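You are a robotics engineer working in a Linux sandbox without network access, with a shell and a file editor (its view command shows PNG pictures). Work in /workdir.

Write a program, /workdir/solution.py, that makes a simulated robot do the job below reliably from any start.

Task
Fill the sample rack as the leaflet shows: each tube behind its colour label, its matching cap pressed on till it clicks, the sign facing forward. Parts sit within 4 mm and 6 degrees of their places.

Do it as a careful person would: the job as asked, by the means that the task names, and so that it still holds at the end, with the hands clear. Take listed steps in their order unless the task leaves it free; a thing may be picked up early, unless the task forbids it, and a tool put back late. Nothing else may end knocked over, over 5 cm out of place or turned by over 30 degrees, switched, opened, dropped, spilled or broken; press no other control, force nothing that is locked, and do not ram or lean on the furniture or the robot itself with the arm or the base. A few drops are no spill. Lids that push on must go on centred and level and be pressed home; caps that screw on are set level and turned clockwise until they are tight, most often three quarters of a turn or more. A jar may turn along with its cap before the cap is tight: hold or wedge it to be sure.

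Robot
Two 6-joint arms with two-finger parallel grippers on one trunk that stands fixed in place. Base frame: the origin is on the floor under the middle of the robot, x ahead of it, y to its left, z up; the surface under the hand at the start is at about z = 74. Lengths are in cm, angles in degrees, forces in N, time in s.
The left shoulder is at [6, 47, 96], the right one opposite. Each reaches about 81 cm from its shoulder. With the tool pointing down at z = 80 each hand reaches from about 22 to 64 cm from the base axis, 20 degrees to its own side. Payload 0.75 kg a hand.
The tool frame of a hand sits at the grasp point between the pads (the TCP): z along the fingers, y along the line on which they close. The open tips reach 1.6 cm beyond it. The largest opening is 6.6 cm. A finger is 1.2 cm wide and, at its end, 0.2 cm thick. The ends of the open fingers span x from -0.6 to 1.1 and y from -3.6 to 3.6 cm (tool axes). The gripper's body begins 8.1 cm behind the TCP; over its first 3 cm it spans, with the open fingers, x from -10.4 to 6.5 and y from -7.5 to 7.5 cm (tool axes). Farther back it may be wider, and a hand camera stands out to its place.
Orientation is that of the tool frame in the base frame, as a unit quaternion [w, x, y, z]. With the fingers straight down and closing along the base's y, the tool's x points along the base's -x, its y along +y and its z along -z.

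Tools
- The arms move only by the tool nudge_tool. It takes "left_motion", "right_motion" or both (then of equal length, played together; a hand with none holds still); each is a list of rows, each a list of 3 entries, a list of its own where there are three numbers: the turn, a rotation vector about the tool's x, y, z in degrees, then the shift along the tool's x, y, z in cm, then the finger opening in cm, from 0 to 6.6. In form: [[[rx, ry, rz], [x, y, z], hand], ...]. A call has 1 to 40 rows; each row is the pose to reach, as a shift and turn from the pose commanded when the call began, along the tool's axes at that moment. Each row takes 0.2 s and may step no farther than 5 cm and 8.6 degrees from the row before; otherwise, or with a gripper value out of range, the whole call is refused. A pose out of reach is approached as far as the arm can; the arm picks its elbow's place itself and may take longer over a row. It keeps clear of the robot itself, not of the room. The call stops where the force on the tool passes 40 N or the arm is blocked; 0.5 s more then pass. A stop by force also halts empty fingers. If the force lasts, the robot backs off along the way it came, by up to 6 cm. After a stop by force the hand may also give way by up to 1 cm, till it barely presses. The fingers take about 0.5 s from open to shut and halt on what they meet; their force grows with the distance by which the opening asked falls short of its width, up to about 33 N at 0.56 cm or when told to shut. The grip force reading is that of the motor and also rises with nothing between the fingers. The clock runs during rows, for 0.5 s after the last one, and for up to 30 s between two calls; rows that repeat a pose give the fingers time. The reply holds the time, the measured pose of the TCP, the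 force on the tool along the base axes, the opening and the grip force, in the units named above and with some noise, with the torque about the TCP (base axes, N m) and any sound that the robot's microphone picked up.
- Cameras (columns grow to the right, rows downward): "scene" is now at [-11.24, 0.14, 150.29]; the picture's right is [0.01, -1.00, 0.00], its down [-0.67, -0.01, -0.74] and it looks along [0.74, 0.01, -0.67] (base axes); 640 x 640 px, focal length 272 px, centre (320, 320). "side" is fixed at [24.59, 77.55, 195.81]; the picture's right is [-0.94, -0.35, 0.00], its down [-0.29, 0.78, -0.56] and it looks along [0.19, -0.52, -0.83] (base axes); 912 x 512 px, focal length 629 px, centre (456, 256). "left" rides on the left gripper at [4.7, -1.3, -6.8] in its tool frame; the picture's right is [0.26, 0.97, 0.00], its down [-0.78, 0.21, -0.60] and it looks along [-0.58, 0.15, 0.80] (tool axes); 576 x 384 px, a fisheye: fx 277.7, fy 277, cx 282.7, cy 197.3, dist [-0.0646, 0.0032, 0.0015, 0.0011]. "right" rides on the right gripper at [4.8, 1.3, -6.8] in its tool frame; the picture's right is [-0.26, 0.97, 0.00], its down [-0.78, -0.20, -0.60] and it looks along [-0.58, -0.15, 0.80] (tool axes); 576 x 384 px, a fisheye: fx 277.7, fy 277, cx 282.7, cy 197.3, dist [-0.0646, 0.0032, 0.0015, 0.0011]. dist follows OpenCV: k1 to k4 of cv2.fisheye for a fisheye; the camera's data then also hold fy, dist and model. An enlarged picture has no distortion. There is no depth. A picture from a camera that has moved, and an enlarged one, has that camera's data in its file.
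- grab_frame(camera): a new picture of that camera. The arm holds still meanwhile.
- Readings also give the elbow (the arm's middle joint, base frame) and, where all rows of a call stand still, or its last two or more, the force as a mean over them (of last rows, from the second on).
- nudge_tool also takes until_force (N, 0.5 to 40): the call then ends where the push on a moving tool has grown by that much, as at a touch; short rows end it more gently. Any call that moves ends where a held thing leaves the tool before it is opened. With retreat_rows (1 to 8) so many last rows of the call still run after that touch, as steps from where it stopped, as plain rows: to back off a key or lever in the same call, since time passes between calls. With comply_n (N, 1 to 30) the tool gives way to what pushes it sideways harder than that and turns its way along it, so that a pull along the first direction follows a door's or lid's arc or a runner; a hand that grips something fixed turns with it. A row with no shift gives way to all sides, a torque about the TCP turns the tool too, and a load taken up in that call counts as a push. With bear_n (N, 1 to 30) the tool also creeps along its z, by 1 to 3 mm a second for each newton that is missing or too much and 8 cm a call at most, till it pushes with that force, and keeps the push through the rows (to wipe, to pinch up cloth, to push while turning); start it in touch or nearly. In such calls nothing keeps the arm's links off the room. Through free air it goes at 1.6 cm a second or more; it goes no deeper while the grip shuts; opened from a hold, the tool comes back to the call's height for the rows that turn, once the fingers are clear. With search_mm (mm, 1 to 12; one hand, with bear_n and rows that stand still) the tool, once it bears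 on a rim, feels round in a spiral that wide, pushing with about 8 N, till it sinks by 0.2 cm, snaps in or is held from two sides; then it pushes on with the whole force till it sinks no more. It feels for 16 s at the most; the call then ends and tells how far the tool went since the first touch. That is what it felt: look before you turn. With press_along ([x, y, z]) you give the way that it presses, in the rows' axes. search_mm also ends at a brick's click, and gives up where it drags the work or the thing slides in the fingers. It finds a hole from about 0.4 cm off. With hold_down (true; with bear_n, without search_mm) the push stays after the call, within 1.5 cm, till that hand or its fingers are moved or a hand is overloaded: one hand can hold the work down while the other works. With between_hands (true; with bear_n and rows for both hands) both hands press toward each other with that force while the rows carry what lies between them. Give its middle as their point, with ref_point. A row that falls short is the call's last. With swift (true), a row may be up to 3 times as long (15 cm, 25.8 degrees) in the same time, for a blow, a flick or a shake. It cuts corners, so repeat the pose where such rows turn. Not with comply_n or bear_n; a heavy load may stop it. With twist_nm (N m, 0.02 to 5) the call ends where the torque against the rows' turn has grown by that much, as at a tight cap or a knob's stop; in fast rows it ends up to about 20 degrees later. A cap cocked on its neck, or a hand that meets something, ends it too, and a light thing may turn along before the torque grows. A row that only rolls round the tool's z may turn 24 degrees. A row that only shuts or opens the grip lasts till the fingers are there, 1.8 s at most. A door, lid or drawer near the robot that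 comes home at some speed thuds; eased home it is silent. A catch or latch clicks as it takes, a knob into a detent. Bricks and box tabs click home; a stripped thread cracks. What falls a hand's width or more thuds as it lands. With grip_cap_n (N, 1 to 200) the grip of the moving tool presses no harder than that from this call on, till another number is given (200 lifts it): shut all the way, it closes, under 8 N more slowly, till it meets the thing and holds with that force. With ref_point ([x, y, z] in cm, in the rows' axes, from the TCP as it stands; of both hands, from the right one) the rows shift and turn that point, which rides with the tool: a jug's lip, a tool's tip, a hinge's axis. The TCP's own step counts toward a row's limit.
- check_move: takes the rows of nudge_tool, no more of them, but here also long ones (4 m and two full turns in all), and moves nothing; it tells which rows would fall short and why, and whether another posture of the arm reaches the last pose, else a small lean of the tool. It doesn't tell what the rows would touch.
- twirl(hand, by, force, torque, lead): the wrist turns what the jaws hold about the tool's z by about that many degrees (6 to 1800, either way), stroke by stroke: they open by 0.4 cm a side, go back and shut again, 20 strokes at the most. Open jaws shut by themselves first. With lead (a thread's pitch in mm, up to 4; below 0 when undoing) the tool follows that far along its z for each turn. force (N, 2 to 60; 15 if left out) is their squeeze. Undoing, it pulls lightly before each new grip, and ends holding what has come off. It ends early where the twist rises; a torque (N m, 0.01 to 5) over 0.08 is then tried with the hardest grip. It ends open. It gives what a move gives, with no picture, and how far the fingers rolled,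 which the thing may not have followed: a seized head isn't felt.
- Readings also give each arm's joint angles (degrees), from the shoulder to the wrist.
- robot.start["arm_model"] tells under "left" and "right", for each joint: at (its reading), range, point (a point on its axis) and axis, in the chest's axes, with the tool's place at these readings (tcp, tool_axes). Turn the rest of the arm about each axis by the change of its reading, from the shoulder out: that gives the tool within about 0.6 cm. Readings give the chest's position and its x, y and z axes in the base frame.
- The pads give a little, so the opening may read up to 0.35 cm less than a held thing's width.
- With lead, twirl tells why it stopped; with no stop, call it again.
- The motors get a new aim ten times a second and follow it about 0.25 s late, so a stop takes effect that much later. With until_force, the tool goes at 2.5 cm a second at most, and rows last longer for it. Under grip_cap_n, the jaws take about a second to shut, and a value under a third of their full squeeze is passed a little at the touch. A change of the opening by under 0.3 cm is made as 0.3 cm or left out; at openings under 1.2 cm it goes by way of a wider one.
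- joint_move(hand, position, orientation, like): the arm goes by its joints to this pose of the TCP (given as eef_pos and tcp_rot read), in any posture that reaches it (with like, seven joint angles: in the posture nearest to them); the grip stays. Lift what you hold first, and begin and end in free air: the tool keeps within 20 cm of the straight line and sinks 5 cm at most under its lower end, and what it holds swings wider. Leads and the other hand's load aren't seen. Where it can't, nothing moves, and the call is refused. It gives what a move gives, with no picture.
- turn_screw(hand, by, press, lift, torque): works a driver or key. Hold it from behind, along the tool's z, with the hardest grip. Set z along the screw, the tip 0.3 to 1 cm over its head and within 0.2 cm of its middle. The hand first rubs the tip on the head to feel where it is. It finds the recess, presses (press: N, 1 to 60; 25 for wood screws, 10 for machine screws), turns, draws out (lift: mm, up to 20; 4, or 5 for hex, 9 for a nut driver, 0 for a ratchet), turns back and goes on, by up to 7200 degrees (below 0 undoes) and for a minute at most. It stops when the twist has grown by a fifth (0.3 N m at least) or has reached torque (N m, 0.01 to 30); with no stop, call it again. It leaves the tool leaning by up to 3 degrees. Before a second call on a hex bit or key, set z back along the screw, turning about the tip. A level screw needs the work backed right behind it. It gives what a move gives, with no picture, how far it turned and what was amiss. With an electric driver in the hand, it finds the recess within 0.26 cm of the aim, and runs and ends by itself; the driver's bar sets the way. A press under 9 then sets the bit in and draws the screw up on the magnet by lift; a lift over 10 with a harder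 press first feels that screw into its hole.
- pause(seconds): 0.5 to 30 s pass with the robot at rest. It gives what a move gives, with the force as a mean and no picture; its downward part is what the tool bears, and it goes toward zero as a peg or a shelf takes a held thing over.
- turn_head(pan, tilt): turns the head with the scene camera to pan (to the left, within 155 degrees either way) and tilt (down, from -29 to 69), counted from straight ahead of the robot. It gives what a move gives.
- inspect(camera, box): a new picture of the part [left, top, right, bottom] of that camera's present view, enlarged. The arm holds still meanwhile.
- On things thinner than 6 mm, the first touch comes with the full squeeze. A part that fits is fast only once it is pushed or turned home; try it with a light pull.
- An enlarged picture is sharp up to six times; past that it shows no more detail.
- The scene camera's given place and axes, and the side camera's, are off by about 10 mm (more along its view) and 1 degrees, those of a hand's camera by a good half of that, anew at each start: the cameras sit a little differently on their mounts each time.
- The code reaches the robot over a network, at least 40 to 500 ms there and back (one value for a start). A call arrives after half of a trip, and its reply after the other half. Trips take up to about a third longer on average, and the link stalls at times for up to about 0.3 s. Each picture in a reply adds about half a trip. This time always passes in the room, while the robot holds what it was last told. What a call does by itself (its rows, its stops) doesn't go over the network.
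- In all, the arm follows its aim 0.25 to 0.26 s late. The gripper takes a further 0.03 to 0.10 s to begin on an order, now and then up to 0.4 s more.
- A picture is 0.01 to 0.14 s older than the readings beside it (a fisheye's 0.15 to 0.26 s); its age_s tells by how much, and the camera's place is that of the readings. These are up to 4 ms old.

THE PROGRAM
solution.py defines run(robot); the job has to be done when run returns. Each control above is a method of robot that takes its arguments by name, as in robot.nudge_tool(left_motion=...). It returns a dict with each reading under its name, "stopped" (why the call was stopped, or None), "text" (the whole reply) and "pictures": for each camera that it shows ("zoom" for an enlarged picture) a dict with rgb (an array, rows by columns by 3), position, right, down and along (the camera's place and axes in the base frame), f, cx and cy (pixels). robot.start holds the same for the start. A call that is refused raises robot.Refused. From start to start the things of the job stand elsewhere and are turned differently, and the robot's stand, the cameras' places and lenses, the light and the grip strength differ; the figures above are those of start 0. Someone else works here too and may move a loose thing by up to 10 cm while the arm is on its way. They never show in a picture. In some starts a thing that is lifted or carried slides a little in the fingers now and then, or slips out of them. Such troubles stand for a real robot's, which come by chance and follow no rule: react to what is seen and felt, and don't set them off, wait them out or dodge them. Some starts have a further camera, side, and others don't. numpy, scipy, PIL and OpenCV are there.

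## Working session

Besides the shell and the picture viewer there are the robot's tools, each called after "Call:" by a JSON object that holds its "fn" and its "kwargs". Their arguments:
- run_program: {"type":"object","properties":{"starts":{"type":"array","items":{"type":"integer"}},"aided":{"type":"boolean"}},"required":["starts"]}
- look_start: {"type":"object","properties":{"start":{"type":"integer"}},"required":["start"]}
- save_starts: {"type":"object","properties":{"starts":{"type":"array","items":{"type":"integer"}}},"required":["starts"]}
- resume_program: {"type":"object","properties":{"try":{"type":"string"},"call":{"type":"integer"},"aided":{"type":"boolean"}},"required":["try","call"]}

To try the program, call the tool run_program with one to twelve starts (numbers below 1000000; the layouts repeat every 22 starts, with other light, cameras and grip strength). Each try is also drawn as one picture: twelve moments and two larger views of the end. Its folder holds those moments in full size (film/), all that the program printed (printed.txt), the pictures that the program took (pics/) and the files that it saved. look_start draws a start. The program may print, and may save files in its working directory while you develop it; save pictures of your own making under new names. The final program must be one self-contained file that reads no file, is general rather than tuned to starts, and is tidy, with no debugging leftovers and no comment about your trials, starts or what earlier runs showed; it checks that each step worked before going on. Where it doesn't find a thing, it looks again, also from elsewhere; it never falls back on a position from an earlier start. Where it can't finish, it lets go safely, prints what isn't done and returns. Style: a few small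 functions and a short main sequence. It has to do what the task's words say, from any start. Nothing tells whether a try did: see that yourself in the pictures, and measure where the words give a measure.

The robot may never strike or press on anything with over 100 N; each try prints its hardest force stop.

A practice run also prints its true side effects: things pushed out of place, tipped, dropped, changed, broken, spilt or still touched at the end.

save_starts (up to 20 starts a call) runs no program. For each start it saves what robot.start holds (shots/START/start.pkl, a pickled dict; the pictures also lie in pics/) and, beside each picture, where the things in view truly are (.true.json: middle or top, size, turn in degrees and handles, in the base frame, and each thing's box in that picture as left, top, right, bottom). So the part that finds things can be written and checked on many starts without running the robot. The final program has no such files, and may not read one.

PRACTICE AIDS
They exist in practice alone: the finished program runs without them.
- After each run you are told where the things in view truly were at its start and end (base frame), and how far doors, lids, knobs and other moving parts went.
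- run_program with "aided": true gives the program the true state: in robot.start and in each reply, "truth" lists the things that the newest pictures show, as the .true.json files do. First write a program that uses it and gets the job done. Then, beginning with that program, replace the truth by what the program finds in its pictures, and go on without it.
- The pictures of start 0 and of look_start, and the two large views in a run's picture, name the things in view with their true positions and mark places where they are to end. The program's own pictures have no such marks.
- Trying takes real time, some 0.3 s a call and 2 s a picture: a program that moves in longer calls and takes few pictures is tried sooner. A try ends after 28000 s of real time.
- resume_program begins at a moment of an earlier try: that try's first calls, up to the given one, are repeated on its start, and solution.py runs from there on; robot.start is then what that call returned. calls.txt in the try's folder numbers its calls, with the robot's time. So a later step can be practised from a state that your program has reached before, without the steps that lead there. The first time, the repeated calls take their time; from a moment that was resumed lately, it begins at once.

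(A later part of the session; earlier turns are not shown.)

Call:
{"fn": "run_program", "kwargs": {"starts": [153,154,155,156,157,158,159,160,161,162,163,166]}}

```text
start 153: the program ran to its end; ended at 1100 s after 743 calls; force stops 0; side effects: none; picture: runs/059_start153/film.png
truly, at the start (base frame, cm): sample rack middle [57.6, 9.7, 79.9], turned -85.0 degrees; black button tube middle [53.2, 51.2, 78.8], turned -83.0 degrees; red button tube middle [61.3, -15.3, 78.8], turned -61.0 degrees; blue button tube middle [51.2, 37.8, 78.8], turned -59.0 degrees; yellow button tube middle [64.1, -27.5, 78.8], turned -77.0 degrees; green button tube middle [53.5, 43.2, 78.8], turned -92.0 degrees; pink button tube middle [64.0, -21.5, 78.8], turned -115.0 degrees; orange button tube middle [42.2, 24.0, 78.8], turned 123.0 degrees; purple button tube middle [40.4, -4.1, 78.8], turned -93.0 degrees; header sign middle [62.8, 39.8, 79.2], turned -112.0 degrees; black tube cap middle [33.0, -10.2, 75.0], turned 134.0 degrees; red tube cap middle [36.0, 36.0, 75.0], turned 61.0 degrees; blue tube cap middle [48.7, -34.6, 75.0], turned 170.0 degrees; yellow tube cap middle [51.8, 31.7, 75.0], turned -17.0 degrees; green tube cap middle [44.0, -14.9, 75.0], turned 53.0 degrees; pink tube cap middle [42.6, 35.4, 75.0], turned -47.0 degrees
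truly, at the end (base frame, cm): sample rack middle [35.0, 0.1, 79.9], turned -86.0 degrees; black button tube middle [29.7, 11.0, 79.8], turned -75.0 degrees; red button tube middle [30.2, 4.5, 79.8], turned -55.0 degrees; blue button tube middle [30.6, -1.9, 79.8], turned -51.0 degrees; yellow button tube middle [31.1, -8.4, 79.8], turned -70.0 degrees; green button tube middle [36.3, 8.3, 83.0], turned -134.0 degrees; pink button tube middle [36.7, 1.7, 83.0], turned -142.0 degrees; orange button tube middle [37.2, -4.7, 83.0], turned 106.0 degrees; purple button tube middle [37.9, -11.2, 83.0], turned -117.0 degrees; header sign middle [41.3, 0.6, 88.7], turned -85.0 degrees; black tube cap middle [29.7, 11.0, 84.4], turned -156.0 degrees; red tube cap middle [30.2, 4.5, 84.4], turned 79.0 degrees; blue tube cap middle [30.6, -1.9, 84.4], turned 163.0 degrees; yellow tube cap middle [31.1, -8.4, 84.4], turned -98.0 degrees; green tube cap middle [36.3, 8.3, 87.6], turned 125.0 degrees; pink tube cap middle [36.7, 1.7, 87.6], turned -120.0 degrees
The rack is filled.

start 154: the program ran to its end; ended at 1311 s after 884 calls; force stops 0; side effects: none; picture: runs/059_start154/film.png
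truly, at the start (base frame, cm): sample rack middle [62.8, 12.1, 79.9], turned -89.0 degrees; black button tube middle [54.6, 50.3, 78.8], turned -45.0 degrees; red button tube middle [58.9, -15.2, 78.8], turned -67.0 degrees; blue button tube middle [43.3, 25.5, 78.8], turned -112.0 degrees; yellow button tube middle [61.2, -24.4, 78.8], turned -121.0 degrees; green button tube middle [61.0, 32.2, 78.8], turned -62.0 degrees; pink button tube middle [50.3, -30.8, 78.8], turned -87.0 degrees; orange button tube middle [50.6, 18.1, 78.8], turned -106.0 degrees; purple button tube middle [51.7, -20.2, 78.8], turned -67.0 degrees; header sign middle [69.6, 41.2, 79.2], turned -59.0 degrees; black tube cap middle [33.7, -10.8, 75.0], turned 140.0 degrees; red tube cap middle [53.0, 39.3, 75.0], turned -5.0 degrees; blue tube cap middle [54.1, -36.6, 75.0], turned -163.0 degrees; yellow tube cap middle [49.8, 28.9, 75.0], turned -116.0 degrees; green tube cap middle [44.4, -10.3, 75.0], turned -124.0 degrees; pink tube cap middle [37.5, 32.1, 75.0], turned -45.0 degrees
truly, at the end (base frame, cm): sample rack middle [36.6, -0.8, 79.9], turned -90.0 degrees; black button tube middle [32.1, 10.5, 79.8], turned -78.0 degrees; red button tube middle [32.0, 4.0, 79.8], turned -69.0 degrees; blue button tube middle [32.2, -2.4, 79.8], turned -75.0 degrees; yellow button tube middle [32.0, -9.0, 79.8], turned -107.0 degrees; green button tube middle [38.5, 7.2, 83.0], turned -53.0 degrees; pink button tube middle [38.6, 0.9, 83.0], turned -58.0 degrees; orange button tube middle [38.4, -5.8, 83.0], turned -123.0 degrees; purple button tube middle [38.6, -12.3, 83.0], turned -75.0 degrees; header sign middle [42.9, -0.7, 88.7], turned -90.0 degrees; black tube cap middle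 [32.1, 10.5, 84.4], turned 56.0 degrees; red tube cap middle [32.0, 4.0, 84.4], turned 7.0 degrees; blue tube cap middle [32.2, -2.4, 84.4], turned -136.0 degrees; yellow tube cap middle [32.0, -9.0, 84.4], turned 166.0 degrees; green tube cap middle [38.5, 7.2, 87.6], turned -116.0 degrees; pink tube cap middle [38.6, 0.9, 87.6], turned -55.0 degrees
the rack is not where it was
The rack is filled.

start 155: the program ran to its end; ended at 1285 s after 838 calls; force stops 0; side effects: none; picture: runs/059_start155/film.png
truly, at the start (base frame, cm): sample rack middle [62.4, 6.0, 79.9], turned 6.0 degrees; black button tube middle [58.9, 35.0, 78.8], turned -91.0 degrees; red button tube middle [53.6, -18.2, 78.8], turned 66.0 degrees; blue button tube middle [51.4, 26.6, 78.8], turned -124.0 degrees; yellow button tube middle [63.4, -24.8, 78.8], turned -62.0 degrees; green button tube middle [61.0, 28.4, 78.8], turned -84.0 degrees; pink button tube middle [59.6, -39.1, 78.8], turned -111.0 degrees; orange button tube middle [52.9, 21.0, 78.8], turned -63.0 degrees; purple button tube middle [52.2, -31.5, 78.8], turned -112.0 degrees; header sign middle [68.5, 32.2, 79.2], turned -79.0 degrees; black tube cap middle [35.9, -23.9, 75.0], turned 125.0 degrees; red tube cap middle [51.3, 33.6, 75.0], turned -42.0 degrees; blue tube cap middle [37.6, -40.9, 75.0], turned 122.0 degrees; yellow tube cap middle [34.5, 12.2, 75.0], turned -77.0 degrees; green tube cap middle [32.8, -10.3, 75.0], turned 106.0 degrees; pink tube cap middle [43.6, 23.8, 75.0], turned -61.0 degrees
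truly, at the end (base frame, cm): sample rack middle [35.8, 1.3, 79.9], turned -91.0 degrees; black button tube middle [31.5, 12.9, 79.8], turned -91.0 degrees; red button tube middle [31.4, 6.3, 79.8], turned 56.0 degrees; blue button tube middle [31.2, -0.3, 79.8], turned -102.0 degrees; yellow button tube middle [31.1, -6.7, 79.8], turned -51.0 degrees; green button tube middle [37.9, 9.4, 83.0], turned -58.0 degrees; pink button tube middle [37.7, 2.9, 83.0], turned -103.0 degrees; orange button tube middle [37.6, -3.6, 83.0], turned 20.0 degrees; purple button tube middle [37.6, -10.0, 83.0], turned -124.0 degrees; header sign middle [42.1, 1.3, 88.7], turned -91.0 degrees; black tube cap middle [31.5, 12.9, 84.4], turned 43.0 degrees; red tube cap middle [31.4, 6.3, 84.4], turned -20.0 degrees; blue tube cap middle [31.2, -0.3, 84.4], turned 112.0 degrees; yellow tube cap middle [31.1, -6.7, 84.4], turned -166.0 degrees; green tube cap middle [37.9, 9.4, 87.6], turned 117.0 degrees; pink tube cap middle [37.7, 2.9, 87.6], turned -121.0 degrees
The rack is filled.

start 156: the program ran to its end; ended at 1209 s after 778 calls; force stops 0; side effects: none; picture: runs/059_start156/film.png
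truly, at the start (base frame, cm): sample rack middle [58.0, 10.0, 79.9], turned -95.0 degrees; black button tube middle [52.2, 49.6, 78.8], turned -55.0 degrees; red button tube middle [41.4, -2.2, 78.8], turned -120.0 degrees; blue button tube middle [52.1, 38.1, 78.8], turned -64.0 degrees; yellow button tube middle [63.0, -13.3, 78.8], turned -127.0 degrees; green button tube middle [51.8, 44.1, 78.8], turned -81.0 degrees; pink button tube middle [58.8, -35.9, 78.8], turned -54.0 degrees; orange button tube middle [51.9, 32.5, 78.8], turned -82.0 degrees; purple button tube middle [54.5, -9.3, 78.8], turned -103.0 degrees; header sign middle [63.1, 41.5, 79.2], turned -60.0 degrees; black tube cap middle [52.7, -16.6, 75.0], turned 122.0 degrees; red tube cap middle [39.1, 44.8, 75.0], turned -167.0 degrees; blue tube cap middle [40.0, -34.3, 75.0], turned -139.0 degrees; yellow tube cap middle [35.2, 21.1, 75.0], turned -66.0 degrees; green tube cap middle [45.4, -9.7, 75.0], turned 57.0 degrees; pink tube cap middle [44.6, 25.0, 75.0], turned -43.0 degrees
truly, at the end (base frame, cm): sample rack middle [36.2, 0.3, 79.9], turned -88.0 degrees; black button tube middle [31.3, 11.6, 79.8], turned -70.0 degrees; red button tube middle [31.5, 5.0, 79.8], turned -167.0 degrees; blue button tube middle [31.8, -1.5, 79.8], turned -54.0 degrees; yellow button tube middle [32.0, -8.0, 79.8], turned -138.0 degrees; green button tube middle [38.0, 8.4, 83.0], turned -141.0 degrees; pink button tube middle [38.0, 1.9, 83.0], turned -32.0 degrees; orange button tube middle [38.2, -4.6, 83.0], turned -161.0 degrees; purple button tube middle [38.5, -11.1, 83.0], turned -98.0 degrees; header sign middle [42.5, 0.5, 88.7], turned -89.0 degrees; black tube cap middle [31.3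, 11.6, 84.4], turned 102.0 degrees; red tube cap middle [31.5, 5.0, 84.4], turned -167.0 degrees; blue tube cap middle [31.8, -1.5, 84.4], turned 170.0 degrees; yellow tube cap middle [32.0, -8.0, 84.4], turned -6.0 degrees; green tube cap middle [38.0, 8.4, 87.6], turned -92.0 degrees; pink tube cap middle [38.0, 1.9, 87.6], turned -57.0 degrees
The rack is filled.

start 157: the program ran to its end; ended at 1210 s after 739 calls; force stops 0; side effects: none; picture: runs/059_start157/film.png
truly, at the start (base frame, cm): sample rack middle [61.9, -9.2, 79.9], turned -99.0 degrees; black button tube middle [56.8, 30.2, 78.8], turned 147.0 degrees; red button tube middle [46.6, -24.4, 78.8], turned -110.0 degrees; blue button tube middle [61.3, 20.0, 78.8], turned -88.0 degrees; yellow button tube middle [54.5, -31.4, 78.8], turned -88.0 degrees; green button tube middle [53.4, 23.6, 78.8], turned -55.0 degrees; pink button tube middle [52.6, -47.3, 78.8], turned -88.0 degrees; orange button tube middle [62.1, 11.6, 78.8], turned -85.0 degrees; purple button tube middle [63.6, -39.0, 78.8], turned -94.0 degrees; header sign middle [72.8, 18.2, 79.2], turned -76.0 degrees; black tube cap middle [51.6, -40.4, 75.0], turned 111.0 degrees; red tube cap middle [35.4, 12.9, 75.0], turned 21.0 degrees; blue tube cap middle [37.2, -45.8, 75.0], turned -147.0 degrees; yellow tube cap middle [39.2, -0.6, 75.0], turned -73.0 degrees; green tube cap middle [43.9, -32.0, 75.0], turned 60.0 degrees; pink tube cap middle [44.4, 20.4, 75.0], turned -41.0 degrees
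truly, at the end (base frame, cm): sample rack middle [36.2, -1.7, 79.9], turned -87.0 degrees; black button tube middle [31.1, 9.4, 79.8], turned 170.0 degrees; red button tube middle [31.4, 2.8, 79.8], turned -114.0 degrees; blue button tube middle [31.7, -3.7, 79.8], turned -70.0 degrees; yellow button tube middle [32.1, -10.2, 79.8], turned -77.0 degrees; green button tube middle [37.6, 6.6, 83.0], turned -68.0 degrees; pink button tube middle [37.9, -0.1, 83.0], turned -74.0 degrees; orange button tube middle [38.3, -6.5, 83.0], turned -46.0 degrees; purple button tube middle [38.8, -13.0, 83.0], turned -76.0 degrees; header sign middle [42.5, -1.3, 88.7], turned -87.0 degrees; black tube cap middle [31.1, 9.4, 84.4], turned 101.0 degrees; red tube cap middle [31.4, 2.8, 84.4], turned 73.0 degrees; blue tube cap middle [31.7, -3.7, 84.4], turned -136.0 degrees; yellow tube cap middle [32.1, -10.2, 84.4], turned -64.0 degrees; green tube cap middle [37.6, 6.6, 87.6], turned 38.0 degrees; pink tube cap middle [37.9, -0.1, 87.6], turned -8.0 degrees
The rack is filled.

start 158: the program ran to its end; ended at 1673 s after 909 calls; force stops 1, the hardest at 40 N; side effects: none; picture: runs/059_start158/film.png
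truly, at the start (base frame, cm): sample rack middle [62.2, 14.3, 79.9], turned 2.0 degrees; black button tube middle [60.5, 42.1, 78.8], turned -57.0 degrees; red button tube middle [63.4, -14.9, 78.8], turned -90.0 degrees; blue button tube middle [43.3, 23.7, 78.8], turned -71.0 degrees; yellow button tube middle [59.3, -28.9, 78.8], turned 52.0 degrees; green button tube middle [59.8, 36.7, 78.8], turned -110.0 degrees; pink button tube middle [58.5, -17.9, 78.8], turned -97.0 degrees; orange button tube middle [41.2, 17.0, 78.8], turned -67.0 degrees; purple button tube middle [42.4, -4.9, 78.8], turned -125.0 degrees; header sign middle [73.4, 34.5, 79.2], turned -122.0 degrees; black tube cap middle [58.0, -12.5, 75.0], turned 75.0 degrees; red tube cap middle [39.2, 30.1, 75.0], turned -3.0 degrees; blue tube cap middle [34.8, -20.2, 75.0], turned 54.0 degrees; yellow tube cap middle [48.9, 26.1, 75.0], turned -120.0 degrees; green tube cap middle [32.1, -0.9, 75.0], turned 60.0 degrees; pink tube cap middle [50.7, 34.7, 75.0], turned -88.0 degrees
truly, at the end (base frame, cm): sample rack middle [34.5, -2.6, 79.9], turned -93.0 degrees; black button tube middle [30.7, 9.0, 79.8], turned -60.0 degrees; red button tube middle [30.3, 2.5, 79.8], turned -104.0 degrees; blue button tube middle [29.9, -4.0, 79.8], turned -50.0 degrees; yellow button tube middle [29.5, -10.4, 79.8], turned 56.0 degrees; green button tube middle [36.8, 5.5, 83.0], turned -172.0 degrees; pink button tube middle [36.4, -1.0, 83.0], turned -104.0 degrees; orange button tube middle [36.0, -7.5, 83.0], turned -126.0 degrees; purple button tube middle [35.8, -14.1, 83.0], turned -148.0 degrees; header sign middle [40.8, -2.9, 88.7], turned -93.0 degrees; black tube cap middle [30.7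, 9.0, 84.4], turned -146.0 degrees; red tube cap middle [30.3, 2.5, 84.4], turned 16.0 degrees; blue tube cap middle [29.9, -4.0, 84.4], turned 34.0 degrees; yellow tube cap middle [29.5, -10.4, 84.4], turned -108.0 degrees; green tube cap middle [36.8, 5.5, 87.6], turned -172.0 degrees; pink tube cap middle [36.4, -1.0, 87.6], turned -98.0 degrees
The rack is filled.

start 159: the program ran to its end; ended at 1299 s after 764 calls; force stops 0; side effects: none; picture: runs/059_start159/film.png
truly, at the start (base frame, cm): sample rack middle [61.9, -10.8, 79.9], turned -101.0 degrees; black button tube middle [58.2, 34.7, 78.8], turned -61.0 degrees; red button tube middle [64.0, -34.2, 78.8], turned -90.0 degrees; blue button tube middle [52.4, 18.9, 78.8], turned -94.0 degrees; yellow button tube middle [62.4, -44.9, 78.8], turned -54.0 degrees; green button tube middle [57.3, 27.6, 78.8], turned -112.0 degrees; pink button tube middle [61.6, -54.8, 78.8], turned -108.0 degrees; orange button tube middle [46.4, 5.8, 78.8], turned -98.0 degrees; purple button tube middle [54.1, -37.0, 78.8], turned -56.0 degrees; header sign middle [64.0, 15.3, 79.2], turned -51.0 degrees; black tube cap middle [48.4, -37.1, 75.0], turned 105.0 degrees; red tube cap middle [37.5, 23.5, 75.0], turned -23.0 degrees; blue tube cap middle [36.1, -48.4, 75.0], turned 153.0 degrees; yellow tube cap middle [32.6, 1.2, 75.0], turned -59.0 degrees; green tube cap middle [47.2, -25.5, 75.0], turned 71.0 degrees; pink tube cap middle [47.4, 20.4, 75.0], turned -97.0 degrees
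truly, at the end (base frame, cm): sample rack middle [35.8, -1.1, 79.9], turned -86.0 degrees; black button tube middle [30.6, 9.9, 79.8], turned -53.0 degrees; red button tube middle [30.9, 3.5, 79.8], turned -74.0 degrees; blue button tube middle [31.4, -2.9, 79.8], turned -68.0 degrees; yellow button tube middle [31.7, -9.4, 79.8], turned -26.0 degrees; green button tube middle [37.1, 7.2, 83.0], turned -41.0 degrees; pink button tube middle [37.5, 0.6, 83.0], turned -71.0 degrees; orange button tube middle [38.0, -5.8, 83.0], turned -127.0 degrees; purple button tube middle [38.5, -12.4, 83.0], turned -52.0 degrees; header sign middle [42.1, -0.7, 88.7], turned -86.0 degrees; black tube cap middle [30.6, 9.9, 84.4], turned -176.0 degrees; red tube cap middle [30.9, 3.5, 84.4], turned -81.0 degrees; blue tube cap middle [31.4, -2.9, 84.4], turned -98.0 degrees; yellow tube cap middle [31.7, -9.4, 84.4], turned 16.0 degrees; green tube cap middle [37.1, 7.2, 87.6], turned 111.0 degrees; pink tube cap middle [37.5, 0.6, 87.6], turned -78.0 degrees
The rack is filled.

start 160: the program ran to its end; ended at 1284 s after 826 calls; force stops 0; side effects: none; picture: runs/059_start160/film.png
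truly, at the start (base frame, cm): sample rack middle [61.2, -11.1, 79.9], turned -74.0 degrees; black button tube middle [61.7, 27.5, 78.8], turned -119.0 degrees; red button tube middle [45.9, -20.8, 78.8], turned -110.0 degrees; blue button tube middle [61.5, 19.6, 78.8], turned -45.0 degrees; yellow button tube middle [63.1, -35.2, 78.8], turned -126.0 degrees; green button tube middle [51.2, 17.2, 78.8], turned -75.0 degrees; pink button tube middle [52.5, -43.1, 78.8], turned -96.0 degrees; orange button tube middle [53.0, 12.3, 78.8], turned -89.0 degrees; purple button tube middle [52.5, -31.1, 78.8], turned -127.0 degrees; header sign middle [69.4, 17.9, 79.2], turned -110.0 degrees; black tube cap middle [37.9, -27.6, 75.0], turned 134.0 degrees; red tube cap middle [38.6, 21.5, 75.0], turned -37.0 degrees; blue tube cap middle [36.7, -38.7, 75.0], turned -137.0 degrees; yellow tube cap middle [36.1, 7.1, 75.0], turned -66.0 degrees; green tube cap middle [45.1, -33.6, 75.0], turned 64.0 degrees; pink tube cap middle [53.1, 24.1, 75.0], turned -65.0 degrees
truly, at the end (base frame, cm): sample rack middle [36.2, -1.7, 79.9], turned -90.0 degrees; black button tube middle [31.6, 9.6, 79.8], turned -106.0 degrees; red button tube middle [31.6, 3.1, 79.8], turned -112.0 degrees; blue button tube middle [31.7, -3.4, 79.8], turned -33.0 degrees; yellow button tube middle [31.8, -9.9, 79.8], turned -104.0 degrees; green button tube middle [38.1, 6.4, 83.0], turned -37.0 degrees; pink button tube middle [38.0, -0.1, 83.0], turned -45.0 degrees; orange button tube middle [38.0, -6.5, 83.0], turned -99.0 degrees; purple button tube middle [38.3, -13.0, 83.0], turned -124.0 degrees; header sign middle [42.4, -1.5, 88.7], turned -90.0 degrees; black tube cap middle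 [31.6, 9.6, 84.4], turned -133.0 degrees; red tube cap middle [31.6, 3.1, 84.4], turned -6.0 degrees; blue tube cap middle [31.7, -3.4, 84.4], turned -146.0 degrees; yellow tube cap middle [31.8, -9.9, 84.4], turned -114.0 degrees; green tube cap middle [38.1, 6.4, 87.6], turned 155.0 degrees; pink tube cap middle [38.0, -0.1, 87.6], turned -95.0 degrees
the blue tube is not where it was
the rack is not where it was
The rack is filled.

start 161: the program ran to its end; ended at 1261 s after 728 calls; force stops 0; side effects: none; picture: runs/059_start161/film.png
truly, at the start (base frame, cm): sample rack middle [54.4, -0.1, 79.9], turned -96.0 degrees; black button tube middle [62.2, 27.5, 78.8], turned -89.0 degrees; red button tube middle [65.6, -22.7, 78.8], turned -66.0 degrees; blue button tube middle [59.7, 32.5, 78.8], turned -76.0 degrees; yellow button tube middle [52.1, -36.1, 78.8], turned 3.0 degrees; green button tube middle [53.4, 29.8, 78.8], turned -119.0 degrees; pink button tube middle [65.0, -31.8, 78.8], turned 16.0 degrees; orange button tube middle [61.6, 22.1, 78.8], turned -118.0 degrees; purple button tube middle [52.5, -29.0, 78.8], turned -114.0 degrees; header sign middle [77.7, 27.5, 79.2], turned -111.0 degrees; black tube cap middle [36.4, -24.4, 75.0], turned 117.0 degrees; red tube cap middle [38.5, 28.9, 75.0], turned -15.0 degrees; blue tube cap middle [57.8, -33.6, 75.0], turned -7.0 degrees; yellow tube cap middle [41.0, 16.0, 75.0], turned -83.0 degrees; green tube cap middle [50.2, -23.2, 75.0], turned 107.0 degrees; pink tube cap middle [47.1, 32.7, 75.0], turned -16.0 degrees
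truly, at the end (base frame, cm): sample rack middle [36.2, -0.7, 79.9], turned -90.0 degrees; black button tube middle [31.7, 10.6, 79.8], turned -55.0 degrees; red button tube middle [31.7, 4.2, 79.8], turned -59.0 degrees; blue button tube middle [31.7, -2.3, 79.8], turned -70.0 degrees; yellow button tube middle [31.7, -8.9, 79.8], turned 3.0 degrees; green button tube middle [38.2, 7.3, 83.0], turned -102.0 degrees; pink button tube middle [38.1, 0.9, 83.0], turned 36.0 degrees; orange button tube middle [38.1, -5.6, 83.0], turned -161.0 degrees; purple button tube middle [38.3, -12.2, 83.0], turned -146.0 degrees; header sign middle [42.6, -0.7, 88.7], turned -90.0 degrees; black tube cap middle [31.7, 10.6, 84.4], turned 67.0 degrees; red tube cap middle [31.7, 4.2, 84.4], turned 15.0 degrees; blue tube cap middle [31.7, -2.3, 84.4], turned 2.0 degrees; yellow tube cap middle [31.7, -8.9, 84.4], turned -25.0 degrees; green tube cap middle [38.2, 7.3, 87.6], turned 118.0 degrees; pink tube cap middle [38.1, 0.9, 87.6], turned -43.0 degrees
The rack is filled.

start 162: the program ran to its end; ended at 1421 s after 814 calls; force stops 0; side effects: none; picture: runs/059_start162/film.png
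truly, at the start (base frame, cm): sample rack middle [60.0, -10.4, 79.9], turned -102.0 degrees; black button tube middle [59.3, 24.6, 78.8], turned -80.0 degrees; red button tube middle [63.5, -33.9, 78.8], turned -67.0 degrees; blue button tube middle [58.8, 17.4, 78.8], turned -15.0 degrees; yellow button tube middle [52.5, -44.8, 78.8], turned 134.0 degrees; green button tube middle [52.3, 17.6, 78.8], turned -86.0 degrees; pink button tube middle [63.8, -43.0, 78.8], turned -84.0 degrees; orange button tube middle [51.1, 11.4, 78.8], turned -75.0 degrees; purple button tube middle [58.4, -37.2, 78.8], turned -59.0 degrees; header sign middle [66.7, 20.0, 79.2], turned -96.0 degrees; black tube cap middle [52.7, -30.2, 75.0], turned 109.0 degrees; red tube cap middle [51.1, 28.1, 75.0], turned 8.0 degrees; blue tube cap middle [32.3, -39.2, 75.0], turned -170.0 degrees; yellow tube cap middle [44.8, 2.1, 75.0], turned -118.0 degrees; green tube cap middle [41.5, -22.1, 75.0], turned 47.0 degrees; pink tube cap middle [35.4, 11.9, 75.0], turned -33.0 degrees
truly, at the end (base frame, cm): sample rack middle [36.2, -2.0, 79.9], turned -89.0 degrees; black button tube middle [31.5, 9.3, 79.8], turned -34.0 degrees; red button tube middle [31.6, 2.8, 79.8], turned -56.0 degrees; blue button tube middle [31.7, -3.7, 79.8], turned 9.0 degrees; yellow button tube middle [31.7, -10.1, 79.8], turned -173.0 degrees; green button tube middle [37.9, 6.3, 83.0], turned -56.0 degrees; pink button tube middle [38.0, -0.4, 83.0], turned -99.0 degrees; orange button tube middle [38.1, -6.8, 83.0], turned 97.0 degrees; purple button tube middle [38.3, -13.4, 83.0], turned -56.0 degrees; header sign middle [42.4, -1.8, 88.7], turned -89.0 degrees; black tube cap middle [31.5,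 9.3, 84.4], turned 159.0 degrees; red tube cap middle [31.6, 2.8, 84.4], turned 27.0 degrees; blue tube cap middle [31.7, -3.7, 84.4], turned 119.0 degrees; yellow tube cap middle [31.7, -10.1, 84.4], turned 92.0 degrees; green tube cap middle [37.9, 6.3, 87.6], turned 156.0 degrees; pink tube cap middle [38.0, -0.4, 87.6], turned -103.0 degrees
The rack is filled.

start 163: the program ran to its end; ended at 1346 s after 749 calls; force stops 0; side effects: none; picture: runs/059_start163/film.png
truly, at the start (base frame, cm): sample rack middle [55.4, 1.4, 79.9], turned -94.0 degrees; black button tube middle [58.3, 38.0, 78.8], turned -128.0 degrees; red button tube middle [61.9, -26.5, 78.8], turned 12.0 degrees; blue button tube middle [60.1, 21.5, 78.8], turned -57.0 degrees; yellow button tube middle [62.3, -38.5, 78.8], turned -72.0 degrees; green button tube middle [66.0, 37.1, 78.8], turned -120.0 degrees; pink button tube middle [59.0, -32.8, 78.8], turned -110.0 degrees; orange button tube middle [43.0, 7.2, 78.8], turned -100.0 degrees; purple button tube middle [56.8, -19.5, 78.8], turned -76.0 degrees; header sign middle [77.4, 23.0, 79.2], turned -127.0 degrees; black tube cap middle [56.1, -26.2, 75.0], turned 62.0 degrees; red tube cap middle [45.7, 35.5, 75.0], turned -39.0 degrees; blue tube cap middle [37.6, -33.8, 75.0], turned 80.0 degrees; yellow tube cap middle [34.0, 12.6, 75.0], turned -91.0 degrees; green tube cap middle [42.3, -9.9, 75.0], turned 47.0 degrees; pink tube cap middle [40.4, 22.3, 75.0], turned -115.0 degrees
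truly, at the end (base frame, cm): sample rack middle [35.5, -1.3, 79.9], turned -95.0 degrees; black button tube middle [31.9, 10.4, 79.8], turned -129.0 degrees; red button tube middle [31.4, 3.9, 79.8], turned 6.0 degrees; blue button tube middle [30.8, -2.6, 79.8], turned -42.0 degrees; yellow button tube middle [30.2, -9.1, 79.8], turned -61.0 degrees; green button tube middle [38.2, 6.6, 83.0], turned -156.0 degrees; pink button tube middle [37.4, 0.1, 83.0], turned -83.0 degrees; orange button tube middle [36.8, -6.4, 83.0], turned -106.0 degrees; purple button tube middle [36.4, -12.9, 83.0], turned -84.0 degrees; header sign middle [41.8, -1.9, 88.7], turned -95.0 degrees; black tube cap middle [31.9, 10.4, 84.4], turned 103.0 degrees; red tube cap middle [31.4, 3.9, 84.4], turned -28.0 degrees; blue tube cap middle [30.8, -2.6, 84.4], turned 60.0 degrees; yellow tube cap middle [30.2, -9.1, 84.4], turned -119.0 degrees; green tube cap middle [38.2, 6.6, 87.6], turned 165.0 degrees; pink tube cap middle [37.4, 0.1, 87.6], turned -84.0 degrees
the green cap has been moved
The rack is filled.

start 166: the program ran to its end; ended at 1209 s after 756 calls; force stops 0; side effects: none; picture: runs/059_start166/film.png
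truly, at the start (base frame, cm): sample rack middle [58.6, -10.9, 79.9], turned -90.0 degrees; black button tube middle [40.2, 22.6, 78.8], turned -100.0 degrees; red button tube middle [43.1, -24.6, 78.8], turned -67.0 degrees; blue button tube middle [62.1, 12.1, 78.8], turned -111.0 degrees; yellow button tube middle [61.0, -41.5, 78.8], turned -122.0 degrees; green button tube middle [59.8, 20.3, 78.8], turned -96.0 degrees; pink button tube middle [54.1, -52.6, 78.8], turned -63.0 degrees; orange button tube middle [53.4, 9.8, 78.8], turned -111.0 degrees; purple button tube middle [64.3, -32.0, 78.8], turned -56.0 degrees; header sign middle [72.8, 17.9, 79.2], turned -129.0 degrees; black tube cap middle [32.8, -25.1, 75.0], turned 143.0 degrees; red tube cap middle [51.6, 26.6, 75.0], turned -4.0 degrees; blue tube cap middle [33.9, -38.3, 75.0], turned 146.0 degrees; yellow tube cap middle [47.2, 4.5, 75.0], turned -56.0 degrees; green tube cap middle [40.6, -30.2, 75.0], turned 57.0 degrees; pink tube cap middle [38.9, 8.5, 75.0], turned -179.0 degrees
truly, at the end (base frame, cm): sample rack middle [36.4, -2.2, 79.9], turned -91.0 degrees; black button tube middle [32.1, 9.2, 79.8], turned -64.0 degrees; red button tube middle [32.0, 2.7, 79.8], turned -102.0 degrees; blue button tube middle [32.0, -3.8, 79.8], turned -80.0 degrees; yellow button tube middle [31.7, -10.2, 79.8], turned -101.0 degrees; green button tube middle [38.4, 5.8, 83.0], turned -58.0 degrees; pink button tube middle [38.3, -0.6, 83.0], turned -27.0 degrees; orange button tube middle [38.2, -7.1, 83.0], turned -90.0 degrees; purple button tube middle [38.2, -13.7, 83.0], turned -51.0 degrees; header sign middle [42.7, -2.2, 88.7], turned -91.0 degrees; black tube cap middle [32.1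, 9.2, 84.4], turned 84.0 degrees; red tube cap middle [32.0, 2.7, 84.4], turned 16.0 degrees; blue tube cap middle [32.0, -3.8, 84.4], turned -125.0 degrees; yellow tube cap middle [31.7, -10.2, 84.4], turned -83.0 degrees; green tube cap middle [38.4, 5.8, 87.6], turned 17.0 degrees; pink tube cap middle [38.3, -0.6, 87.6], turned 172.0 degrees
the yellow cap has been moved
The rack is filled.
```

```bash
cd /workdir && cmp solution.py final_058.py && echo same && wc -l solution.py && cat ends.py && ls
```

```text
same
1533 solution.py
import sys,glob,cv2,numpy as np
ims=[]
for d in sorted(glob.glob(f'runs/{sys.argv[1]}_start*')):
    f=sorted(glob.glob(d+'/pics/*_zoom.png'),key=lambda f:int(f.split('/')[-1].split('_')[0]))[-1]
    im=cv2.imread(f); h,w=im.shape[:2]; im=cv2.resize(im[int(.22*h):int(.92*h),int(.1*w):int(.9*w)],(500,437),interpolation=cv2.INTER_AREA)
    cv2.putText(im,d.split('start')[1],(5,25),0,.9,(0,0,255),2); ims.append(im)
ims+=[ims[0]*0]*(-len(ims)%4)
cv2.imwrite('v/m.png',np.vstack([np.hstack(ims[i:i+4]) for i in range(0,len(ims),4)]))
__pycache__
a1.py
a2.py
a3.py
a4.py
a5.py
a6.py
a7.py
all_truth.txt
b1.py
b2.py
b3.py
b4.py
b5.py
b6.py
blk.pkl
cal.pkl
cal2.pkl
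caps.py
caps2.py
caps3.py
col.pkl
dev
e1.py
e2.py
e3.py
e4.py
ends.py
final.sh
final_055.py
final_058.py
final_last.py
fing.pkl
geo.py
geo2.py
ins.py
insr.py
kk.py
m1.py
m10.py
m11.py
m2.py
m3.py
m4.py
m5.py
m6.py
m7.py
m8.py
m9.py
mk.sh
mont.py
obs.pkl
obs2.pkl
p0.py
p1.py
p2.py
p3.py
p4.py
p5.py
p6.py
p7.py
p8.py
picks.pkl
pics
q1.py
q10.py
q11.py
q12.py
q13.py
q14.py
q15.py
q16.py
q17.py
q18.py
q19.py
q2.py
q20.py
q21.py
q22.py
q23.py
q24.py
q25.py
q26.py
q27.py
q28.py
q29.py
q3.py
q30.py
q31.py
q32.py
q33.py
q34.py
q35.py
q36.py
q37.py
q38.py
q39.py
q4.py
q40.py
q41.py
q42.py
q43.py
q44.py
q5.py
q6.py
q7.py
q8.py
q9.py
r1.py
r2.py
r3.py
r4.py
r5.py
r6.py
r7.py
rep.sh
res.py
runs
s1.py
s2.py
s3.py
s4.py
s5.py
s6.py
s7.py
s8.py
shots
slides.py
solution.py
src
src_021
src_022
src_029
src_030
src_036
src_038
src_039
src_050
src_051
src_052
src_053bad
src_054
src_055
src_058
start0
sups.pkl
sups.py
surveys.pkl
v
```

```bash
cd /workdir && timeout 120 python ends.py 059; ls -la v/m.png
```

```text
-rw-r--r-- 1 agent agent 3497106 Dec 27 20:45 v/m.png
```

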